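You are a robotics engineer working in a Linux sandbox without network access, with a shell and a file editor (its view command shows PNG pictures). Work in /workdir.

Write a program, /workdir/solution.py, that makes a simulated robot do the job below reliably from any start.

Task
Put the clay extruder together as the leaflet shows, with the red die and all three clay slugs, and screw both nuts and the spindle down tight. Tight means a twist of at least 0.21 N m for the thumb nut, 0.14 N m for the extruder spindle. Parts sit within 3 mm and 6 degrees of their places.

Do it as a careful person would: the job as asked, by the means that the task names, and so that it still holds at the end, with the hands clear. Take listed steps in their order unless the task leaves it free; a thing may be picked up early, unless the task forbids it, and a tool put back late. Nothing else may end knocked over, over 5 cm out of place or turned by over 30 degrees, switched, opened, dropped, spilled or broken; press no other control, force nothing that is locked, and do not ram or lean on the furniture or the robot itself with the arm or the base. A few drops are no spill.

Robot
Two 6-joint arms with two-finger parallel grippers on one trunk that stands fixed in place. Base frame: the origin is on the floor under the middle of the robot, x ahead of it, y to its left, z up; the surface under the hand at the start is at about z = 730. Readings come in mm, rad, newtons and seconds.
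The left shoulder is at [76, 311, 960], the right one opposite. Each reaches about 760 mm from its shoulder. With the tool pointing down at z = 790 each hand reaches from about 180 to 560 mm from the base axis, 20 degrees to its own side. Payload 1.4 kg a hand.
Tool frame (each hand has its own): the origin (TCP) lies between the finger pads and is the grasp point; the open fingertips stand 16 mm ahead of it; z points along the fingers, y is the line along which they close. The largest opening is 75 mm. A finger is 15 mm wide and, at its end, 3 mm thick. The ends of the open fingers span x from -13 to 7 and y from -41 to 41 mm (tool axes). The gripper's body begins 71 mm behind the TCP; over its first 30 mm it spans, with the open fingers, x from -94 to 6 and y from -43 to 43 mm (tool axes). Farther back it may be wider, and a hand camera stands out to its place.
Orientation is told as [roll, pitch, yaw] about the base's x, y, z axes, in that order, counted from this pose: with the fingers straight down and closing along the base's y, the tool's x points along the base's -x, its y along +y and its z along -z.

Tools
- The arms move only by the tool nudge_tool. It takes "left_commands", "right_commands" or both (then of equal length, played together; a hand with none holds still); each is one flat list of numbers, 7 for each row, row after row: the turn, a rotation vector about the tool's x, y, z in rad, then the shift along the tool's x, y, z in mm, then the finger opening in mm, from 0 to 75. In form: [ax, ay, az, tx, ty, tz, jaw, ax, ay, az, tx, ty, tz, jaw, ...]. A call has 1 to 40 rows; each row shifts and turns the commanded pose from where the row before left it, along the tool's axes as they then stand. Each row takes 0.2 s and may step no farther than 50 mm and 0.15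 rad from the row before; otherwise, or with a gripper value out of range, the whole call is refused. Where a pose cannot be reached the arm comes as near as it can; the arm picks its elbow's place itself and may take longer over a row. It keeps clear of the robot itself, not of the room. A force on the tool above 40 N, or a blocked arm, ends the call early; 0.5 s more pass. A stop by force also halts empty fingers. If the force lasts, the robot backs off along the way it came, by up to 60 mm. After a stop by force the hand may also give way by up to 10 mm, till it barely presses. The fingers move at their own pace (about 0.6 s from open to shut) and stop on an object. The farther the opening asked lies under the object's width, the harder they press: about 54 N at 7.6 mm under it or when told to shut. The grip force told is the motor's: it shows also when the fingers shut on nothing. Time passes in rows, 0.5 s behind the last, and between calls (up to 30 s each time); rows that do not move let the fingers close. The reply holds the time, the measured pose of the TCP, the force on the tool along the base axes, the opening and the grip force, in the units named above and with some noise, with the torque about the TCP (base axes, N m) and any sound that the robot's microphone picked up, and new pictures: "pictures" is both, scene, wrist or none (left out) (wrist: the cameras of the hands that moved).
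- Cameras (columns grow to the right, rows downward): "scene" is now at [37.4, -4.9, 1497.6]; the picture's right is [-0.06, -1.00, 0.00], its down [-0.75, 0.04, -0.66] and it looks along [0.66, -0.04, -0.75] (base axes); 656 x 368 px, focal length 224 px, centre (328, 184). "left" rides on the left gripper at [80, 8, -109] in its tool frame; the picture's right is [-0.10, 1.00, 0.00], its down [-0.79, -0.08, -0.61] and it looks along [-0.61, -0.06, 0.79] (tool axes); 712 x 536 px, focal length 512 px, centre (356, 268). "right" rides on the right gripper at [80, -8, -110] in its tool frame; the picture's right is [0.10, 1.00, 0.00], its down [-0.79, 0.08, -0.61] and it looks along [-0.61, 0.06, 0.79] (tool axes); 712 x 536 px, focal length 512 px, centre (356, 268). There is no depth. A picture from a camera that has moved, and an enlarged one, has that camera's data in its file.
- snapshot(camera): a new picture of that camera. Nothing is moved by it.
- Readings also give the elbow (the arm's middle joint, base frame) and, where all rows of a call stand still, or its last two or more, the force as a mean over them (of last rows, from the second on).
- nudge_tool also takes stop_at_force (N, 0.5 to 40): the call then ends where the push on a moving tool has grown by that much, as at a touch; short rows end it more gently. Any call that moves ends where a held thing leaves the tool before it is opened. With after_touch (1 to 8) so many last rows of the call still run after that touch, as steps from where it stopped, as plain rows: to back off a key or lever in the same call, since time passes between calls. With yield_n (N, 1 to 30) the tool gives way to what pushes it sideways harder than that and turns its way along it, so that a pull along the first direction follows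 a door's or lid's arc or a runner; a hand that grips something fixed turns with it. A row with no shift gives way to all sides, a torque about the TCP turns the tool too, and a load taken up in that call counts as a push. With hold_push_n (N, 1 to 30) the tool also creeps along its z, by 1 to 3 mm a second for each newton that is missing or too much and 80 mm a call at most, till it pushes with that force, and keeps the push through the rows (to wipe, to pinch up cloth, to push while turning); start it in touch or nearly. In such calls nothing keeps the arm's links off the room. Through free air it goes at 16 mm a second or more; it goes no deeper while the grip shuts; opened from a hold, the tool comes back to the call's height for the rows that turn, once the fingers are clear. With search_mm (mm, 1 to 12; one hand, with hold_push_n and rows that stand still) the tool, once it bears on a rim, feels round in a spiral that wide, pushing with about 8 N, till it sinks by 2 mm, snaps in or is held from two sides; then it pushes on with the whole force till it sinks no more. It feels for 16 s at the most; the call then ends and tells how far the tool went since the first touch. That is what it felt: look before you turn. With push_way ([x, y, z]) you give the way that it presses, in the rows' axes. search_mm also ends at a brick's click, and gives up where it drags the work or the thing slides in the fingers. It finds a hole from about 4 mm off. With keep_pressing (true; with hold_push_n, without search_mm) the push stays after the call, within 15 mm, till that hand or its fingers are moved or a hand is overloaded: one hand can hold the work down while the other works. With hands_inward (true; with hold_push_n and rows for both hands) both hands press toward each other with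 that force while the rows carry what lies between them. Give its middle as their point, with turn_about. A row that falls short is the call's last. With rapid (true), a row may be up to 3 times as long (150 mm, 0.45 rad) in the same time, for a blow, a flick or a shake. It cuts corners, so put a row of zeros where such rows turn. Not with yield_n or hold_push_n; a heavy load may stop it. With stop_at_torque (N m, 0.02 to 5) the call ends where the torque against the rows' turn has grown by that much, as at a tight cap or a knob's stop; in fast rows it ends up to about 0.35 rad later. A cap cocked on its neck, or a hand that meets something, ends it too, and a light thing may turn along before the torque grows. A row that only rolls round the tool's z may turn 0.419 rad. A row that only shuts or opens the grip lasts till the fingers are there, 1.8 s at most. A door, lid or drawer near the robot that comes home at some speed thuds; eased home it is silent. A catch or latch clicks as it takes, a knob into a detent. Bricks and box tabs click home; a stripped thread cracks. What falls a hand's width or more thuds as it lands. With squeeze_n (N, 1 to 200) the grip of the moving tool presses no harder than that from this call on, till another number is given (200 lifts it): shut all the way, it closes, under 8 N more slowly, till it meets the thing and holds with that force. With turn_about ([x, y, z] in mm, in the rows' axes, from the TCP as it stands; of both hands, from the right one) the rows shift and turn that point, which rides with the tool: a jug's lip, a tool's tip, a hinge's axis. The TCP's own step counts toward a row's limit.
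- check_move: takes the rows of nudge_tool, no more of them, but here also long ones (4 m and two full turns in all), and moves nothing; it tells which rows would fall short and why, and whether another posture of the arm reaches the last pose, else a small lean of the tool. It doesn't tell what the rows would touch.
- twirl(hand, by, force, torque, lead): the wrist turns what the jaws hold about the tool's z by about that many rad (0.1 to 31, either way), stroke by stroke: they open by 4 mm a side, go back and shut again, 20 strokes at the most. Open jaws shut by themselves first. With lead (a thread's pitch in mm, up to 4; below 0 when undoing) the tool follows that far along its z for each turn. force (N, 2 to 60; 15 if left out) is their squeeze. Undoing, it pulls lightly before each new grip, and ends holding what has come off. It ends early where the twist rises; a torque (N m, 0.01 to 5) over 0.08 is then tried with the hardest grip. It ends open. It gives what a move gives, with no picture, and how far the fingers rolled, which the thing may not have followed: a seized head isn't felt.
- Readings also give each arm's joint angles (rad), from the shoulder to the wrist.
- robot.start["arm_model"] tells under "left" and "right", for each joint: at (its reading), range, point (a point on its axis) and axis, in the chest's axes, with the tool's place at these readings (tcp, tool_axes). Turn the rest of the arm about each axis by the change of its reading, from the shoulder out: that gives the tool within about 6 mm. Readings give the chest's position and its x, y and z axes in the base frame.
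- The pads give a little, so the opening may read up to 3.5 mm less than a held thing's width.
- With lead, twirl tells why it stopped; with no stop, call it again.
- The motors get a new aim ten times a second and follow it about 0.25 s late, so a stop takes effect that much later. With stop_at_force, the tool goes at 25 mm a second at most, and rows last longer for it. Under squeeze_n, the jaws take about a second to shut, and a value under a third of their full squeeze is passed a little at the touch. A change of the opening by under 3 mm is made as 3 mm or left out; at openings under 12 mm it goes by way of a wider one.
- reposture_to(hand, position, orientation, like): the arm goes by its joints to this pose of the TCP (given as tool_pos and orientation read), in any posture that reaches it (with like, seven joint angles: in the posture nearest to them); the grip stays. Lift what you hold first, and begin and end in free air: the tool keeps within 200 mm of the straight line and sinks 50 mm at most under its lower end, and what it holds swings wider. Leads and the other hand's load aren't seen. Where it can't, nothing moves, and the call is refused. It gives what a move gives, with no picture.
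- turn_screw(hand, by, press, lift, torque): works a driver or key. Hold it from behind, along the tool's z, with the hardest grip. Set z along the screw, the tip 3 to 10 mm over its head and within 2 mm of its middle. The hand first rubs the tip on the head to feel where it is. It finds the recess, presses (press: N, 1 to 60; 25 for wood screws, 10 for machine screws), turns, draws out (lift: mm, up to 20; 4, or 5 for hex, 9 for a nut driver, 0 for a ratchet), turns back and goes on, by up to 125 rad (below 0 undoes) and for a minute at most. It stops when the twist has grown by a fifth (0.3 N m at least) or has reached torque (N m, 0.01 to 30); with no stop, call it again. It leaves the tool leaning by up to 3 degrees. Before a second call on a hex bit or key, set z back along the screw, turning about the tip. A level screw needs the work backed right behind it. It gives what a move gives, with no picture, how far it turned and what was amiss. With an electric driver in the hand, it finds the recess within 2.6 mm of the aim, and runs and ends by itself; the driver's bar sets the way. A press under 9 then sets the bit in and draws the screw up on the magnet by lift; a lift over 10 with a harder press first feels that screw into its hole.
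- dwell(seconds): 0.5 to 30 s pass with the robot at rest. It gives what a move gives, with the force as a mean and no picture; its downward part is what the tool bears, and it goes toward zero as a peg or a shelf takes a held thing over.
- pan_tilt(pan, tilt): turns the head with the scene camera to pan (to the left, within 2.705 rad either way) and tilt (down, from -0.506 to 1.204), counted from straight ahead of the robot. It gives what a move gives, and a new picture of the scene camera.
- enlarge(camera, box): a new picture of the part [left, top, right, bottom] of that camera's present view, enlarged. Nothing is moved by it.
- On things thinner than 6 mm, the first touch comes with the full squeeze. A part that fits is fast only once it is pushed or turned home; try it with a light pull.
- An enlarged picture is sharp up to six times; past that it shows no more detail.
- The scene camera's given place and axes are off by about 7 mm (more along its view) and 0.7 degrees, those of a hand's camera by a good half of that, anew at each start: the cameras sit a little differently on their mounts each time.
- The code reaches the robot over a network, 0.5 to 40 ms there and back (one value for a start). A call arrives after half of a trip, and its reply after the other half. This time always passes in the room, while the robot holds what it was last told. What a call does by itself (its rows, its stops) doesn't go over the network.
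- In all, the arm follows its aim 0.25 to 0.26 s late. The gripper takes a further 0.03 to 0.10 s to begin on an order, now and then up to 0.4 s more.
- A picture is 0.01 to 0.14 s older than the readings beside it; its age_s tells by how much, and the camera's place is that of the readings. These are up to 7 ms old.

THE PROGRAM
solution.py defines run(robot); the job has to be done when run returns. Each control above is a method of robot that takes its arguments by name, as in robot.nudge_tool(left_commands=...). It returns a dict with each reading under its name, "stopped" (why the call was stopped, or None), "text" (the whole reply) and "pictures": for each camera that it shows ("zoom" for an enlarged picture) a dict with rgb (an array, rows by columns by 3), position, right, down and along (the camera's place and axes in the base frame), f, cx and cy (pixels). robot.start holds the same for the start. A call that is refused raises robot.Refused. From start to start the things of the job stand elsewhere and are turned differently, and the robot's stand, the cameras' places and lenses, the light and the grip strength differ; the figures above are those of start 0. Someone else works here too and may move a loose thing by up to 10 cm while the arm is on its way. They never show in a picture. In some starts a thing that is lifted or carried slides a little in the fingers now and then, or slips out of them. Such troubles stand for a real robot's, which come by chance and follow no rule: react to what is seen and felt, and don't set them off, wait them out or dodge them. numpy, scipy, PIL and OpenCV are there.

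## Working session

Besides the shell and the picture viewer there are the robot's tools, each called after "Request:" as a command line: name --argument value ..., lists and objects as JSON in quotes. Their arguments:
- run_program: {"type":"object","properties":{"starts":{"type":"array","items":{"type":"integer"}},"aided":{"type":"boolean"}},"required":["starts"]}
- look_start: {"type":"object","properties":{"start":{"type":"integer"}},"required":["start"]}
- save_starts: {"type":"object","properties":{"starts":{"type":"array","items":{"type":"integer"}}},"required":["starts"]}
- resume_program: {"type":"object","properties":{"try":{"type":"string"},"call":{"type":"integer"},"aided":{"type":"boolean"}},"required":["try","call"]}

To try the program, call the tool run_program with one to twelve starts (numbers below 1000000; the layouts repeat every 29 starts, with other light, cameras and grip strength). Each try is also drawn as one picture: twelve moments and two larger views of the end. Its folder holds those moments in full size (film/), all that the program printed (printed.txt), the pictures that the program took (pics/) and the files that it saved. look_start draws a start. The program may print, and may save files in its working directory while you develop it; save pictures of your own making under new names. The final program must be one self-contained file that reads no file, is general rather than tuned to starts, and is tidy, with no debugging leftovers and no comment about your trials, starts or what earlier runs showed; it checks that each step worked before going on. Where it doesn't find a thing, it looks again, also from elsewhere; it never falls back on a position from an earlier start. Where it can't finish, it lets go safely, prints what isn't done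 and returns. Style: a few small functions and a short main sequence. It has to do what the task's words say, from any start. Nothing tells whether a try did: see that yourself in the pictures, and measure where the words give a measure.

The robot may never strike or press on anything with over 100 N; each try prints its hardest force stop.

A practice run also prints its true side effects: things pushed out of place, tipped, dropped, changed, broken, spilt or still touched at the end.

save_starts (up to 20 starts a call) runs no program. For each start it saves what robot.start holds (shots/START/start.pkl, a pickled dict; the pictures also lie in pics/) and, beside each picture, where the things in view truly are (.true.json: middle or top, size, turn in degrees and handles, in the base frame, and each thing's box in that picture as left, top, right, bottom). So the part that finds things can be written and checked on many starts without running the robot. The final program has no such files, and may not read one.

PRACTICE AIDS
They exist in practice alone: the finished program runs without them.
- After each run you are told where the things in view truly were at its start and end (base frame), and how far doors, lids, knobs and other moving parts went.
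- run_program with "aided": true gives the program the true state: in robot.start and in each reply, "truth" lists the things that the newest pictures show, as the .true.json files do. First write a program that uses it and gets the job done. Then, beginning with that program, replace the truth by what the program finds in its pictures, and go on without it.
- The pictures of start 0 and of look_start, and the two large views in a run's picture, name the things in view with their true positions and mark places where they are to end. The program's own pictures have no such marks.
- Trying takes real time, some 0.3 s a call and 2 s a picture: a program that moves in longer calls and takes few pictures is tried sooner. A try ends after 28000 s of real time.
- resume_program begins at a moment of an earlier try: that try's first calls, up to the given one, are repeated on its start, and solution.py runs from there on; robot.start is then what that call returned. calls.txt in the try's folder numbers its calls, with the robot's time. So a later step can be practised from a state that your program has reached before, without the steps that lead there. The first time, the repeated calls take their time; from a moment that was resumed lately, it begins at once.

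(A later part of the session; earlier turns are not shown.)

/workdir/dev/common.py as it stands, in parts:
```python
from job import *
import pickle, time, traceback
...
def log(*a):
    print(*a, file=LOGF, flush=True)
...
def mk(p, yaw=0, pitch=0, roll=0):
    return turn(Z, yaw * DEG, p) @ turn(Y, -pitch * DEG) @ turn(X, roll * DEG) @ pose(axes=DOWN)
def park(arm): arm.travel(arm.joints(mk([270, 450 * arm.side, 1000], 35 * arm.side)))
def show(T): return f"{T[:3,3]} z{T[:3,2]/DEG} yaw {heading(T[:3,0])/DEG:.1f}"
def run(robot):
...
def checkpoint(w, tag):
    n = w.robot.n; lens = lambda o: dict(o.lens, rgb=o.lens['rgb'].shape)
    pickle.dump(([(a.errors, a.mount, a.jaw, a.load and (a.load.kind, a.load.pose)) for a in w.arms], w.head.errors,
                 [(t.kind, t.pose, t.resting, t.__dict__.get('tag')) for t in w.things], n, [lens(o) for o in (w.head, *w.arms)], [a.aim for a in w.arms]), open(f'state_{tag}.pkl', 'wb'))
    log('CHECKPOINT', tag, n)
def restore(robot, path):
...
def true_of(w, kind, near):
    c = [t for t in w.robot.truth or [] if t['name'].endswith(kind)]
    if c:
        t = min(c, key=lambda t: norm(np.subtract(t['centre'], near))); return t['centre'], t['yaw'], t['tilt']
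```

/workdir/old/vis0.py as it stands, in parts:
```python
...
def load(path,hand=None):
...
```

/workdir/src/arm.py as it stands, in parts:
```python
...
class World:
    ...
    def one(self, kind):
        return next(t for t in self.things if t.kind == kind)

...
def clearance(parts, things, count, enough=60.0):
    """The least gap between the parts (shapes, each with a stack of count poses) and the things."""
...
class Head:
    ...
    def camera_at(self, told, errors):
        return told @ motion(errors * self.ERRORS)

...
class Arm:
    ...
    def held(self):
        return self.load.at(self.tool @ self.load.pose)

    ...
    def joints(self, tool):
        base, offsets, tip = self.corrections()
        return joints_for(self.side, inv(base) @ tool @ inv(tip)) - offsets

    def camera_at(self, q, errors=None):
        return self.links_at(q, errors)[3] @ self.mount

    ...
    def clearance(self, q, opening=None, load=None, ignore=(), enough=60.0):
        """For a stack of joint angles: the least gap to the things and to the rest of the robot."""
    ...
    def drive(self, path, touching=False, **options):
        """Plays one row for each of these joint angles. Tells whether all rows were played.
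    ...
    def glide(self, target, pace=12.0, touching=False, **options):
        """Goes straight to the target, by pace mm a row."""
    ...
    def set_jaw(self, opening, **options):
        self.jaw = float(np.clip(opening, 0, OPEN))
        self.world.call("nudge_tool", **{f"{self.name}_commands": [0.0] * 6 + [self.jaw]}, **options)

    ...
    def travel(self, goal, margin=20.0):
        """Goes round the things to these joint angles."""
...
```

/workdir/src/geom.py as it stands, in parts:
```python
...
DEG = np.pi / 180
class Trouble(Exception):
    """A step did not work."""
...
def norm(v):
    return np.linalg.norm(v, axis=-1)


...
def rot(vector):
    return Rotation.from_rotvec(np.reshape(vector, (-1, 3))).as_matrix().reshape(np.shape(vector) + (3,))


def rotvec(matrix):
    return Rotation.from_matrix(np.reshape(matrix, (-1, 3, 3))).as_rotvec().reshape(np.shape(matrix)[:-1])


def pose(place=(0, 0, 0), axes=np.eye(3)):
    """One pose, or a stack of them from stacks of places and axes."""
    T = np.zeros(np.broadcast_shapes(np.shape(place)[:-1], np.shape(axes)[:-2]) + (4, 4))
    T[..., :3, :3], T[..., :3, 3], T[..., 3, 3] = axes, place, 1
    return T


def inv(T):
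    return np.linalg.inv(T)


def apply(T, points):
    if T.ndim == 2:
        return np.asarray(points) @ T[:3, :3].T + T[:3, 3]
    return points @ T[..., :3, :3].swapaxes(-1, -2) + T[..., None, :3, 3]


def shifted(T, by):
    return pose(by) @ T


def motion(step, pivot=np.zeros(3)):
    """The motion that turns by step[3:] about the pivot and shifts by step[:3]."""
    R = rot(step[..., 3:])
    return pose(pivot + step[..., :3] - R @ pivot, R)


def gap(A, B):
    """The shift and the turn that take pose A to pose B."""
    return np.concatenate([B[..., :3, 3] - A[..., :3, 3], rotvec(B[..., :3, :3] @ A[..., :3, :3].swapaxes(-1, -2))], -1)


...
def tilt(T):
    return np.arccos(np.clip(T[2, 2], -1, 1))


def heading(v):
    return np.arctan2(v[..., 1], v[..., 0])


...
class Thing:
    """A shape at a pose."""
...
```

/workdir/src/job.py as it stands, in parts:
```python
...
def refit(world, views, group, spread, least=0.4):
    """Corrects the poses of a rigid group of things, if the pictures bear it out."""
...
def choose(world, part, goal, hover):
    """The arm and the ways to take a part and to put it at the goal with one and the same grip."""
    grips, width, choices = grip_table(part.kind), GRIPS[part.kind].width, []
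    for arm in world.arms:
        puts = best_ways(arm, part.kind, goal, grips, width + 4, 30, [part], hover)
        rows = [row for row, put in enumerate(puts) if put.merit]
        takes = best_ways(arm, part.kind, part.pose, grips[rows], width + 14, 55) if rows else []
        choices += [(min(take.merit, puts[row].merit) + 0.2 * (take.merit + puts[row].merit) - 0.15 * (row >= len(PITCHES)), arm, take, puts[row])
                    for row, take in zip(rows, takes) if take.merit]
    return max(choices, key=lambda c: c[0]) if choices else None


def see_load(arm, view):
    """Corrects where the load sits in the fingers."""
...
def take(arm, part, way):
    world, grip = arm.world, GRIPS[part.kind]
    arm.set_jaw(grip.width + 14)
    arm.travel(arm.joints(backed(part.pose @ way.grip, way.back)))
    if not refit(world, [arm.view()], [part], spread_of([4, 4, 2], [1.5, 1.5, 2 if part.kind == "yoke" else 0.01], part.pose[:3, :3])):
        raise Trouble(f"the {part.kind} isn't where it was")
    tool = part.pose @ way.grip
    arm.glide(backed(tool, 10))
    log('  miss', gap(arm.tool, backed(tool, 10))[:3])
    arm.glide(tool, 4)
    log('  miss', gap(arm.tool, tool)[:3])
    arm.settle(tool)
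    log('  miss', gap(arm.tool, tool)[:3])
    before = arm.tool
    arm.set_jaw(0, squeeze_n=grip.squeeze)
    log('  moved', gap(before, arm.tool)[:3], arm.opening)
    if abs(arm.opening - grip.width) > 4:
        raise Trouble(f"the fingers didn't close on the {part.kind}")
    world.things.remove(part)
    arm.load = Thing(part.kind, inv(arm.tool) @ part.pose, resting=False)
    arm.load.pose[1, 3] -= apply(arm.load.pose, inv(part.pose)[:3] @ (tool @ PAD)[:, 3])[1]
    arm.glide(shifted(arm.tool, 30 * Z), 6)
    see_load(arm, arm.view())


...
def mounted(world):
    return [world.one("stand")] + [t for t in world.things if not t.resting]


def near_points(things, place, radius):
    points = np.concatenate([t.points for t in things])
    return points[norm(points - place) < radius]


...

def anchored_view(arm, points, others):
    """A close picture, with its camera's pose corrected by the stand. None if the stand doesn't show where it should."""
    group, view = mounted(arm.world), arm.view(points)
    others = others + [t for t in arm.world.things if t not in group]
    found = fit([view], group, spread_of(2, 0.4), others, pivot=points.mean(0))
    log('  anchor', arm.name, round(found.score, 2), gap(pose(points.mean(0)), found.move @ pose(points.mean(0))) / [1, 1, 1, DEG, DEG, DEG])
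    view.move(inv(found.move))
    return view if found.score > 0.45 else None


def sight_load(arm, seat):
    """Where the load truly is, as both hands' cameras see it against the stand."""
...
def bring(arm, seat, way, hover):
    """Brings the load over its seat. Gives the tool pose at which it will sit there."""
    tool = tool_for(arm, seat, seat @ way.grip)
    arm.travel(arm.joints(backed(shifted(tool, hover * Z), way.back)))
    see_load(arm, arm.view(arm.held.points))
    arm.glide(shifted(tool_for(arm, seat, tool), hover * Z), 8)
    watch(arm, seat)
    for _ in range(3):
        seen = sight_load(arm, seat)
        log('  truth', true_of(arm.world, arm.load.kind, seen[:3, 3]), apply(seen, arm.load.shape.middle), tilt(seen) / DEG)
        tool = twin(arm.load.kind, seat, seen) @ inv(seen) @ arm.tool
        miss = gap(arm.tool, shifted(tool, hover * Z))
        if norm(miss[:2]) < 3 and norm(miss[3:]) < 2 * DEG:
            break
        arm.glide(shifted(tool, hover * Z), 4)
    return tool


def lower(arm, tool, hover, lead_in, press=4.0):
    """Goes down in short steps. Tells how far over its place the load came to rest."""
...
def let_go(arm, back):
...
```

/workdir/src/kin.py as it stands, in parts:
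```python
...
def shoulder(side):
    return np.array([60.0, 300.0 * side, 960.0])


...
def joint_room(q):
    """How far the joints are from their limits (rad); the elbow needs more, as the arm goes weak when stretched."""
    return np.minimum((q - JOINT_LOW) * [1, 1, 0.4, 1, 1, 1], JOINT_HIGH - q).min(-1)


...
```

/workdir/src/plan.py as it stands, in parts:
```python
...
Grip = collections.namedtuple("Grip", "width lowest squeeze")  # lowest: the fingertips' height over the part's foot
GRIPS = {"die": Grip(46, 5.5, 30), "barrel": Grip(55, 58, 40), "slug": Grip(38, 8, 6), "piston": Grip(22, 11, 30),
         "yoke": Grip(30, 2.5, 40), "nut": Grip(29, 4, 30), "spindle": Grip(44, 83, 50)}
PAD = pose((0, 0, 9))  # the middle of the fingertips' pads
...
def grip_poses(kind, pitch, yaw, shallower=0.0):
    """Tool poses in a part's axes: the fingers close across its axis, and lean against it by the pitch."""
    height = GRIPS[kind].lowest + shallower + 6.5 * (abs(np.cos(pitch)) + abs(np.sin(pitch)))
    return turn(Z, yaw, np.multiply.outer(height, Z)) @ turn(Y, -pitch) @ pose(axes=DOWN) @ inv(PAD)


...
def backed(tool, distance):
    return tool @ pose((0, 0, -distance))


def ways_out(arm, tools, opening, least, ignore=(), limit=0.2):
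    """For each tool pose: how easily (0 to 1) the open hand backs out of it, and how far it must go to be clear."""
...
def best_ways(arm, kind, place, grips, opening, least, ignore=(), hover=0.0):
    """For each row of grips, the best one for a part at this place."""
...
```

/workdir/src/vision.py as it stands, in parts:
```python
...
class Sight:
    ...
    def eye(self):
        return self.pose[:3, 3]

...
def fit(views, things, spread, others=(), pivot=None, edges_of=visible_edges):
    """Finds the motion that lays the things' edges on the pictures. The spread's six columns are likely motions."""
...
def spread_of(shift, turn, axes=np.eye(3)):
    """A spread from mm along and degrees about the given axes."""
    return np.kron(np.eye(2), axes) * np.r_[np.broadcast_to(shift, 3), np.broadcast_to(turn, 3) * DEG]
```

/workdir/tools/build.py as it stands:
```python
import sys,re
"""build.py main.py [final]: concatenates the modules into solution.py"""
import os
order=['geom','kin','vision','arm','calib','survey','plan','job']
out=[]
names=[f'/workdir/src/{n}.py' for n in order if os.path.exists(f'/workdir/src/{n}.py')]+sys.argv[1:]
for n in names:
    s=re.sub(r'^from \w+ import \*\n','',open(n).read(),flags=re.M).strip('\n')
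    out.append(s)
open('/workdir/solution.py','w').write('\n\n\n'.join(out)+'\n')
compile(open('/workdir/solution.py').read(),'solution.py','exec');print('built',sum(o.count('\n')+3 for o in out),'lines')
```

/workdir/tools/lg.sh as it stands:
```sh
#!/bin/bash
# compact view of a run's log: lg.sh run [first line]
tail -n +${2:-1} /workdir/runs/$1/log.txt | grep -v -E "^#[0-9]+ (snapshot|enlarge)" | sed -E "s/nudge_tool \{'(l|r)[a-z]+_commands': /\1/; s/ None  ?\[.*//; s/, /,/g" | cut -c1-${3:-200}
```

```bash
cd /workdir && cat > src/screw.py <<'E'
from job import *


# ---------------------------------------------------------------- screwing a part down

Thread = collections.namedtuple("Thread", "lead length torque")  # mm a turn, mm from first bite to tight, N m to stop at
THREADS = {"nut": Thread(1.25, 7.5, 0.4), "spindle": Thread(2.0, 9.0, 0.3)}
STROKE_GAP = 13  # how much wider than the knob the fingers open between strokes


class Arc:
    """The hand's way round a knob, with the arm's errors along it."""

    def __init__(self, arm, part, pitch, yaws, entry):
        self.arm, self.part, self.pitch, self.yaws, self.entry = arm, part, pitch, yaws, entry
        self.errors = np.zeros((3, 6))

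    def tools(self, index=slice(None), drop=0.0):
        place, share = shifted(self.part.pose, -drop * Z), np.linspace(0, 2, len(self.yaws))
        errors = np.column_stack([np.interp(share, range(3), column) for column in self.errors.T])
        return (motion(errors, place[:3, 3]) @ place @ grip_poses(self.part.kind, self.pitch, self.yaws))[index]

    @property
    def here(self):
        return np.argmin(norm(gap(self.tools(), self.arm.tool)[:, 3:]))

    def sweep(self, end, drop=0.0, stride=2, **options):
        index = np.linspace(self.here, end, abs(end - self.here) // stride + 2).round().astype(int)[1:]
        return self.arm.drive(self.arm.joints(self.tools(index, drop)), touching=True, **options)

    def error_here(self):
        """Looks at the arm's error at this posture, and at how far down the part has come."""
        world, part = self.arm.world, self.part
        view = anchored_view(self.arm, np.r_[part.points, near_points(mounted(world), part.pose[:3, 3], 90)], [], leave_out=part)
        found = view and fit([view], [part], spread_of([0.7, 0.7, 1.5], [1, 1, 20 * (part.kind == "spindle")]), [t for t in world.things if t is not part])
        if not view or found.score < 0.35:
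            raise Trouble(f"the {part.kind} isn't on its thread")
        log('  part', round(found.score, 2), gap(part.pose, found.move @ part.pose) / [1, 1, 1, DEG, DEG, DEG], part.middle, true_of(world, part.kind, part.middle), true_of(world, 'stand', part.middle))
        part.pose = shifted(part.pose, 0.5 * (apply(found.move, part.middle) - part.middle)[2] * Z)
        return gap(part.pose, self.arm.camera_at(self.arm.q) @ inv(view.pose) @ part.pose)


def longest_arc(world, part):
    """The arm, pitch and range of headings (clockwise) that give the longest stroke."""
    opening, best = GRIPS[part.kind].width + STROKE_GAP, (0, None)
    for arm, pitch in itertools.product(world.arms, np.arange(20, 81, 10) * DEG):
        yaws = heading(part.middle - shoulder(arm.side)) - heading(part.pose[:3, 0]) + np.arange(128, -129, -4) * DEG
        tools, free = part.pose @ grip_poses(part.kind, pitch, yaws), np.ones(len(yaws), bool)
        for drop in (0, THREADS[part.kind].length):
            q = arm.joints(shifted(tools, -drop * Z))
            free &= joint_room(q) > 0.1
            free[free] = arm.clearance(q[free], opening, ignore=[part, arm.other], enough=10) > 3
        run = max(np.split(np.flatnonzero(free), np.flatnonzero(np.diff(np.flatnonzero(free)) > 1) + 1), key=len)
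        if len(run) - pitch * 3 > max(best[0], 8):
            merit, back = ways_out(arm, tools[run], opening, 30, [arm.other])
            if merit.any():
                best = len(run) - pitch * 3, Arc(arm, part, pitch, yaws[run], (merit.argmax(), back[merit.argmax()]))
    if not best[1]:
        raise Trouble(f"no hand can turn the {part.kind}")
    return best[1]


def screw_down(world, part):
    """Turns a part that sits on its thread, stroke by stroke, until it is tight."""
    arc, thread = longest_arc(world, part), THREADS[part.kind]
    arm, last, opening, (entry, back) = arc.arm, len(arc.yaws) - 1, GRIPS[part.kind].width + STROKE_GAP, arc.entry
    log('ARC', arm.name, arc.pitch / DEG, last * 4, arc.entry)
    park(arm.other)
    arm.set_jaw(opening)
    arm.travel(arm.joints(backed(arc.tools(entry), back)))
    arc.errors[:] = arc.error_here()
    arm.glide(arc.tools(entry), 6)
    for station in (2, 1):
        arc.sweep(station * last // 2)
        arc.errors[station] = arc.error_here()
    stops = 0
    for stroke in range(int(1.5 * thread.length / thread.lead * 90 / last) + 6):
        arc.sweep(0)
        change = arc.error_here() - arc.errors[0]
        arc.errors += change * (0.5 if stroke else np.eye(3, 1))
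        log('  errors', arc.errors[:, :3].ravel())
        arm.glide(arc.tools(0))
        arm.set_jaw(0, squeeze_n=200 if stops else 22)
        whole = arc.sweep(last, drop=1.5, stride=1 if stops else 2, stop_at_torque=thread.torque if stops else 0.2)
        turned = arc.yaws[0] - arc.yaws[arc.here]
        arm.set_jaw(opening)
        part.pose = shifted(part.pose, -thread.lead * turned / (2 * np.pi) * Z)
        log('  STROKE', stroke, whole, turned / DEG)
        stops = 0 if whole else stops + 1
        if stops > 2 and turned < 15 * DEG:
            break
    arc.sweep(entry)
    arm.glide(backed(arm.tool, back), 6)
    if stops < 3:
        raise Trouble(f"the {part.kind} doesn't come tight")
E
python - <<'E'
s=open('/workdir/src/job.py').read()
s=s.replace('''def anchored_view(arm, points, others):''','''def anchored_view(arm, points, others, leave_out=None):''').replace("group, view = mounted(arm.world), arm.view(points)","group, view = [t for t in mounted(arm.world) if t is not leave_out], arm.view(points)")
s=s.replace("if not refit(world, [arm.view()], [part],","if not refit(world, [arm.view(part.points, 20)], [part],").replace("    see_load(arm, arm.view())","    see_load(arm, arm.view(arm.held.points))")
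s=s.replace("puts = best_ways(arm, part.kind, goal, grips, width + 4, 30, [part], hover)","puts = best_ways(arm, part.kind, goal, grips, width + 4, 30, [part, arm.other], hover)").replace("width + 14, 55) if rows","width + 14, 55, [arm.other]) if rows")
open('/workdir/src/job.py','w').write(s)
s=open('/workdir/src/plan.py').read()
s=s.replace('"spindle": Grip(44, 83, 50)','"spindle": Grip(45, 84, 200)')
open('/workdir/src/plan.py','w').write(s)
s=open('/workdir/tools/build.py').read()
s=s.replace("'plan','job']","'plan','job','screw']")
open('/workdir/tools/build.py','w').write(s)
s=open('/workdir/dev/common.py').read()
s=s.replace("from job import *","from screw import *").replace("def park(arm): arm.travel(arm.joints(mk([270, 450 * arm.side, 1000], 35 * arm.side)))","def park(arm):\n    if norm(arm.tool[:3, 3] - [270, 450 * arm.side, 1000]) > 15: arm.travel(arm.joints(mk([270, 450 * arm.side, 1000], 35 * arm.side)))")
open('/workdir/dev/common.py','w').write(s)
E
cat > dev/exp10.py <<'E'
def step(w, part, seat, hover, lead_in):
    kind = part.kind
    merit, arm, a, b = choose(w, part, seat, hover)
    log('STEP', kind, arm.name, merit, a.merit, b.merit, a.back, b.back, 'pitch', np.arctan2(-a.grip[2, 0], -a.grip[2, 2]) / DEG, show(part.pose @ a.grip))
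    park(arm.other)
    take(arm, part, a); log('  truth', true_of(w, kind, arm.tool[:3, 3]), arm.held.middle, tilt(arm.held.pose) / DEG)
    checkpoint(w, f'{kind}_taken')
    tool = bring(arm, seat, b, hover)
    lower(arm, tool, hover, lead_in)
    seen = sight_load(arm, seat); log('  truth', true_of(w, kind, arm.tool[:3, 3]), apply(seen, arm.load.shape.middle), tilt(seen) / DEG)
    arm.glide(shifted(arm.aimed, 2.5 * Z), touching=True)
    part = let_go(arm, b.back); part.pose = seat
    arm.view(part.points); log('  truth', true_of(w, kind, part.middle), part.middle)
    checkpoint(w, f'{kind}_on')
    screw_down(w, part)
    checkpoint(w, f'{kind}_done')
def main(robot):
    w = restore(robot, '022_start22/state_nut_stop.pkl'); st = w.one('stand'); arm = w.arms[1]
    arm.set_jaw(42); arm.glide(backed(arm.tool, 40)); w.things.append(Thing('nut', st.pose @ pose((56, 0, 174)), resting=False))
    step(w, [t for t in w.things if t.kind == 'nut' and t.resting][0], st.pose @ pose((-56, 0, 181.5)), 12, 4.5)
    sp = w.one('spindle'); R = np.array([[.68, .7, .2], [-.03, .3, -.95], [-.73, .65, .22]]); sp.pose = pose((343, -333, 745), rot(rotvec(R))) @ pose((0, 0, -50.5))
    step(w, sp, st.pose @ pose((0, 0, 165)), 25, 17)
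E
python tools/build.py dev/common.py dev/exp10.py
```

```text
built 1290 lines
```

Request:
resume_program --try "022_start22" --call 377 --aided true

```text
start 22: the program ran to its end; ended at 940 s after 307 calls; force stops 0; side effects: extruder spindle is still touched; picture: runs/025_start22/film.png
truly, at the start (base frame, mm): extruder stand middle [470.0, -35.0, 834.0], turned -90.0 degrees; extruder die middle [514.0, 345.0, 737.0], turned 115.0 degrees; extruder barrel middle [412.0, 181.0, 784.0], turned -1.0 degrees; clay slug middle [561.0, 67.0, 753.0], turned -175.0 degrees; clay slug middle [474.0, 78.0, 753.0], turned -179.0 degrees; clay slug middle [556.0, 180.0, 753.0], turned -168.0 degrees; extruder piston middle [471.0, -280.0, 753.0], turned 167.0 degrees; extruder yoke middle [544.0, -261.0, 752.0], turned -108.0 degrees; thumb nut middle [364.0, -80.0, 751.0], turned -88.0 degrees; thumb nut middle [552.0, -101.0, 751.0], turned 1.0 degrees; extruder spindle middle [343.0, -333.0, 745.0], turned 148.0 degrees; extruder die middle [394.0, 258.0, 749.0], turned -90.0 degrees; extruder board middle [470.0, -35.0, 753.0], turned -90.0 degrees; extruder die middle [546.0, 258.0, 749.0], turned -90.0 degrees
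truly, at the end (base frame, mm): extruder stand middle [471.0, -35.0, 834.0], turned -90.0 degrees; extruder barrel middle [471.0, -34.0, 841.0], turned -40.0 degrees; extruder piston middle [471.0, -34.0, 886.0], turned -72.0 degrees; extruder yoke middle [471.0, -35.0, 912.0], turned -90.0 degrees; thumb nut middle [470.0, -91.0, 925.0], turned -96.0 degrees; thumb nut middle [471.0, 21.0, 925.0], turned -64.0 degrees; extruder spindle middle [471.0, -35.0, 983.0], turned -141.0 degrees; extruder board middle [470.0, -35.0, 753.0], turned -90.0 degrees; extruder die middle [394.0, 258.0, 749.0], turned -90.0 degrees; extruder die middle [546.0, 258.0, 749.0], turned -90.0 degrees; leaflet middle [778.0, -114.0, 863.0], turned -87.0 degrees
Traceback (most recent call last):
  File "solution.py", line 1230, in run
    try: main(p)
         ~~~~^^^
  File "solution.py", line 1288, in main
    step(w, sp, st.pose @ pose((0, 0, 165)), 25, 17)
    ~~~~^^^^^^^^^^^^^^^^^^^^^^^^^^^^^^^^^^^^^^^^^^^^
  File "solution.py", line 1274, in step
    tool = bring(arm, seat, b, hover)
  File "solution.py", line 1062, in bring
    seen = sight_load(arm, seat)
  File "solution.py", line 1037, in sight_load
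    raise Trouble("the stand isn't where it was")
<run_path>.Trouble: the stand isn't where it was
```

```bash
cd /workdir && tools/lg.sh 025_start22 1 170 | grep -v -E "^#|errors|anchor" | awk '/STROKE/{n++} !(n>2&&n<13)'
```

```text
STEP nut right 1.257009606565145 1.0008525188986983 1.0299329194335352 55.0 30.0 pitch 29.999999999999996 [ 551.3  -105.44  764.67] z[  4.48  28.3  -49.62] yaw -99.0
  refit nut 0.88 [ 0.88  0.13  3.37  0.51 -0.16 -0.  ]
  miss [-0.48 -0.83 -1.92]
  miss [-0.   -0.86 -1.33]
  miss [-0.43  0.64 -0.42]
  moved [-1.7   0.39 -0.44] 28.8
  load 0.79 [ 0.69 -0.08  0.48  0.03 -0.03 -0.02]
  truth ([551.0,-101.0,779.0],1.0,0) [ 551.58 -100.73  780.99] 0.57764488662885
CHECKPOINT nut_taken 391
  load 0.87 [-1.48  0.03  1.78 -0.01  0.58  0.01]
  watch 239 0.5886788954167197 61.55296569624208 [-138.26  150.77  -62.28]
  load 0.74 [ 0.23  0.24 -0.51  0.03  0.4  -0.03]
  truth ([469.0,21.0,944.0],-40.0,1) [467.92  21.38 944.15] 1.102383810055995
  lower 10.125 [ 0.11 -0.39  8.52 -0.28 -0.03  0.15] [0.4 0.7 0.5]
  lower 8.25 [ 0.5  -0.52  8.24  0.27 -0.15  0.16] [2.7 1.7 1.4]
  lower 6.375 [ 0.39  1.    8.52  0.27 -0.15  0.28] [-1.5 -1.5 -1.1]
  lower 4.5 [-0.76 -0.59  2.18  0.02  0.24 -0.13] [0.3 0.9 0.2]
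  lower [ 0.9   0.65  5.84  0.26 -0.22 -0.04] [-1.  -1.2 -0.5]
  lower [ 0.31  0.26  5.13 -0.03 -0.14 -0.04] [-0.7 -0.1 -0.1]
  lower [-0.96  0.59 -0.48  0.26 -0.22  0.07] [-1.2 -0.3  7.3]
  load 0.75 [ 0.04  0.07  0.64  0.28  0.52 -0.17]
  truth ([471.0,21.0,933.0],-39.0,0) [469.28  21.66 932.85] 0.21649805439161365
  opened [-0.39 -0.21 -0.81]
  truth ([471.0,21.0,933.0],-39.0,0) [470.  21. 933.]
CHECKPOINT nut_on 410
ARC left 50.0 56 (np.int64(6),np.float64(55.0))
  part 0.79 [ 0.11  0.03 -0.25 -0.49  0.18  0.  ] [470.  21. 933.] ([471.0,21.0,933.0],-39.0,0) ([471.0,-35.0,834.0],-90.0,0)
  part 0.84 [-0.33  0.19 -0.   -0.05  0.22  0.  ] [470.    21.   932.87] ([471.0,21.0,933.0],-39.0,0) ([471.0,-35.0,834.0],-90.0,0)
  part 0.83 [-0.21 -0.14 -0.01 -0.08  0.33  0.  ] [470.    21.   932.87] ([471.0,21.0,933.0],-39.0,0) ([471.0,-35.0,834.0],-90.0,0)
  part 0.89 [-0.02 -0.13 -0.   -0.16 -0.07  0.  ] [470.    21.   932.87] ([471.0,21.0,933.0],-39.0,0) ([471.0,-35.0,834.0],-90.0,0)
  STROKE 0 True 55.99999999999999
  part 0.88 [ 0.   -0.07 -0.1  -0.14 -0.16  0.  ] [470.    21.   932.67] ([471.0,21.0,933.0],-95.0,0) ([471.0,-35.0,834.0],-90.0,0)
  STROKE 1 True 55.99999999999999
  part 0.88 [-0.15 -0.15 -0.05 -0.22 -0.23  0.  ] [470.    21.   932.43] ([471.0,21.0,933.0],-152.0,0) ([471.0,-35.0,834.0],-90.0,0)
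  STROKE 12 True 55.99999999999999
  part 0.79 [ 0.1  -0.06 -0.09 -0.2  -0.21  0.  ] [470.    21.   930.24] ([471.0,21.0,930.0],-51.0,0) ([471.0,-35.0,834.0],-90.0,0)
  STROKE 13 True 55.99999999999999
  part 0.82 [-0.04 -0.12  0.13 -0.26  0.06  0.  ] [470.  21. 930.] ([471.0,21.0,930.0],-108.0,0) ([471.0,-35.0,834.0],-90.0,0)
  STROKE 14 True 55.99999999999999
  part 0.87 [ 0.13 -0.02  0.04 -0.26  0.06  0.  ] [470.    21.   929.87] ([471.0,21.0,930.0],-164.0,0) ([471.0,-35.0,834.0],-90.0,0)
  STROKE 15 True 55.99999999999999
  part 0.91 [ 0.04 -0.24 -0.14 -0.21 -0.21  0.  ] [470.   21.  929.7] ([471.0,21.0,930.0],140.0,0) ([471.0,-35.0,834.0],-90.0,0)
  STROKE 16 True 55.99999999999999
  part 0.91 [-0.08 -0.21  0.06 -0.22 -0.14  0.  ] [470.    21.   929.43] ([471.0,21.0,930.0],84.0,0) ([471.0,-35.0,834.0],-90.0,0)
  STROKE 17 True 55.99999999999999
  part 0.9 [-0.17 -0.02  0.15 -0.22  0.05  0.  ] [470.    21.   929.27] ([471.0,21.0,929.0],27.0,0) ([471.0,-35.0,834.0],-90.0,0)
  STROKE 18 True 55.99999999999999
  part 0.84 [-0.15 -0.23 -0.07 -0.16 -0.17  0.  ] [470.    21.   929.15] ([471.0,21.0,929.0],-29.0,0) ([471.0,-35.0,834.0],-90.0,0)
  STROKE 19 True 55.99999999999999
  part 0.79 [-0.18 -0.23 -0.04 -0.22 -0.12  0.  ] [470.    21.   928.92] ([471.0,21.0,929.0],-85.0,0) ([471.0,-35.0,834.0],-90.0,0)
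  STROKE 20 True 55.99999999999999
  part 0.79 [-0.02 -0.08  0.04 -0.26  0.03  0.  ] [470.    21.   928.71] ([471.0,21.0,929.0],-141.0,0) ([471.0,-35.0,834.0],-90.0,0)
  STROKE 21 True 55.99999999999999
  part 0.84 [ 0.11  0.07  0.02 -0.23  0.17  0.  ] [470.    21.   928.54] ([471.0,21.0,929.0],163.0,0) ([471.0,-35.0,834.0],-90.0,0)
  STROKE 22 True 55.99999999999999
  part 0.86 [ 0.12  0.02 -0.01 -0.2   0.14  0.  ] [470.    21.   928.35] ([471.0,21.0,928.0],107.0,0) ([471.0,-35.0,834.0],-90.0,0)
  STROKE 23 True 55.99999999999999
  part 0.91 [-0.09 -0.05  0.07 -0.17  0.11  0.  ] [470.    21.   928.15] ([471.0,21.0,928.0],50.0,0) ([471.0,-35.0,834.0],-90.0,0)
  STROKE 24 True 55.99999999999999
  part 0.9 [-0.15 -0.09  0.06 -0.49 -0.44  0.  ] [470.    21.   927.99] ([471.0,21.0,928.0],-6.0,0) ([471.0,-35.0,834.0],-90.0,0)
  STROKE 25 True 55.99999999999999
  part 0.88 [-0.16 -0.08 -0.06 -0.24  0.11  0.  ] [470.    21.   927.83] ([471.0,21.0,928.0],-63.0,0) ([471.0,-35.0,834.0],-90.0,0)
  STROKE 26 True 55.99999999999999
  part 0.83 [-0.26 -0.22 -0.04 -0.27  0.    0.  ] [470.    21.   927.61] ([471.0,21.0,928.0],-119.0,0) ([471.0,-35.0,834.0],-90.0,0)
  STROKE 27 True 55.99999999999999
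  part 0.82 [-0.01 -0.13 -0.02 -0.25  0.04  0.  ] [470.    21.   927.39] ([471.0,21.0,927.0],-175.0,0) ([471.0,-35.0,834.0],-90.0,0)
  STROKE 28 True 55.99999999999999
  part 0.81 [ 0.14  0.02 -0.1  -0.25 -0.17  0.  ] [470.    21.   927.19] ([471.0,21.0,927.0],129.0,0) ([471.0,-35.0,834.0],-90.0,0)
  STROKE 29 True 55.99999999999999
  part 0.82 [ 0.05 -0.09  0.08 -0.29  0.07  0.  ] [470.    21.   926.94] ([471.0,21.0,927.0],72.0,0) ([471.0,-35.0,834.0],-90.0,0)
  STROKE 30 True 55.99999999999999
  part 0.84 [ 0.12  0.03  0.04 -0.29  0.04  0.  ] [470.    21.   926.79] ([471.0,21.0,927.0],16.0,0) ([471.0,-35.0,834.0],-90.0,0)
  STROKE 31 True 55.99999999999999
  part 0.9 [-0.01  0.03  0.01 -0.25 -0.06  0.  ] [470.    21.   926.61] ([471.0,21.0,927.0],-40.0,0) ([471.0,-35.0,834.0],-90.0,0)
  STROKE 32 True 55.99999999999999
  part 0.9 [-0.09 -0.13 -0.01 -0.26 -0.05  0.  ] [470.    21.   926.42] ([471.0,21.0,927.0],-97.0,0) ([471.0,-35.0,834.0],-90.0,0)
  STROKE 33 True 55.99999999999999
  part 0.93 [-0.14  0.01  0.05 -0.31  0.05  0.  ] [470.    21.   926.23] ([471.0,21.0,926.0],-153.0,0) ([471.0,-35.0,834.0],-90.0,0)
  STROKE 34 True 55.99999999999999
  part 0.86 [-0.13 -0.1   0.02 -0.56 -0.37  0.  ] [470.    21.   926.05] ([471.0,21.0,926.0],151.0,0) ([471.0,-35.0,834.0],-90.0,0)
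  STROKE 35 True 55.99999999999999
  part 0.83 [-0.21 -0.31 -0.09 -0.21  0.1   0.  ] [470.    21.   925.87] ([471.0,21.0,926.0],95.0,0) ([471.0,-35.0,834.0],-90.0,0)
  STROKE 36 True 55.99999999999999
  part 0.85 [-0.05 -0.09  0.06 -0.25  0.06  0.  ] [470.    21.   925.63] ([471.0,21.0,926.0],38.0,0) ([471.0,-35.0,834.0],-90.0,0)
  STROKE 37 True 55.99999999999999
  part 0.85 [ 0.05 -0.05 -0.04 -0.25  0.07  0.  ] [470.    21.   925.46] ([471.0,21.0,926.0],-18.0,0) ([471.0,-35.0,834.0],-90.0,0)
  STROKE 38 False 36.0
  part 0.85 [-0.61 -0.43 -0.05 -0.11 -0.28  0.  ] [470.    21.   925.32] ([471.0,21.0,925.0],-54.0,0) ([471.0,-35.0,834.0],-90.0,0)
  STROKE 39 False 11.999999999999998
  part 0.85 [-0.17 -0.25  0.15 -0.48 -0.32  0.  ] [470.    21.   925.25] ([471.0,21.0,925.0],-64.0,0) ([471.0,-35.0,834.0],-90.0,0)
  STROKE 40 False 0.0
CHECKPOINT nut_done 667
STEP spindle right 1.4709347400124502 1.04714735011794 1.0717895993546112 55.0 30.0 pitch 70.0 [ 349.96 -374.38  763.1 ] z[  9.05   9.4  -55.79] yaw 105.8
  refit spindle 0.74 [-0.76 -1.48  0.03  0.64  0.18  0.2 ]
  miss [ 0.48 -1.24  0.47]
  miss [-0.75  0.91 -0.31]
  miss [-0.13 -0.12  0.31]
  moved [-0.3  0.5 -0.2] 44.9
  load 0.72 [-0.39  0.12  0.33 -0.04  0.15  0.24]
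  truth ([343.0,-332.0,773.0],145.0,78) [ 342.48 -334.19  773.63] 77.96147796354832
CHECKPOINT spindle_taken 677
  load 0.71 [-0.04 -0.13 -0.01  0.07 -0.23  0.01]
  watch 236 0.5985851562370319 80.10000000000002 [-154.01  197.8    18.26]
```

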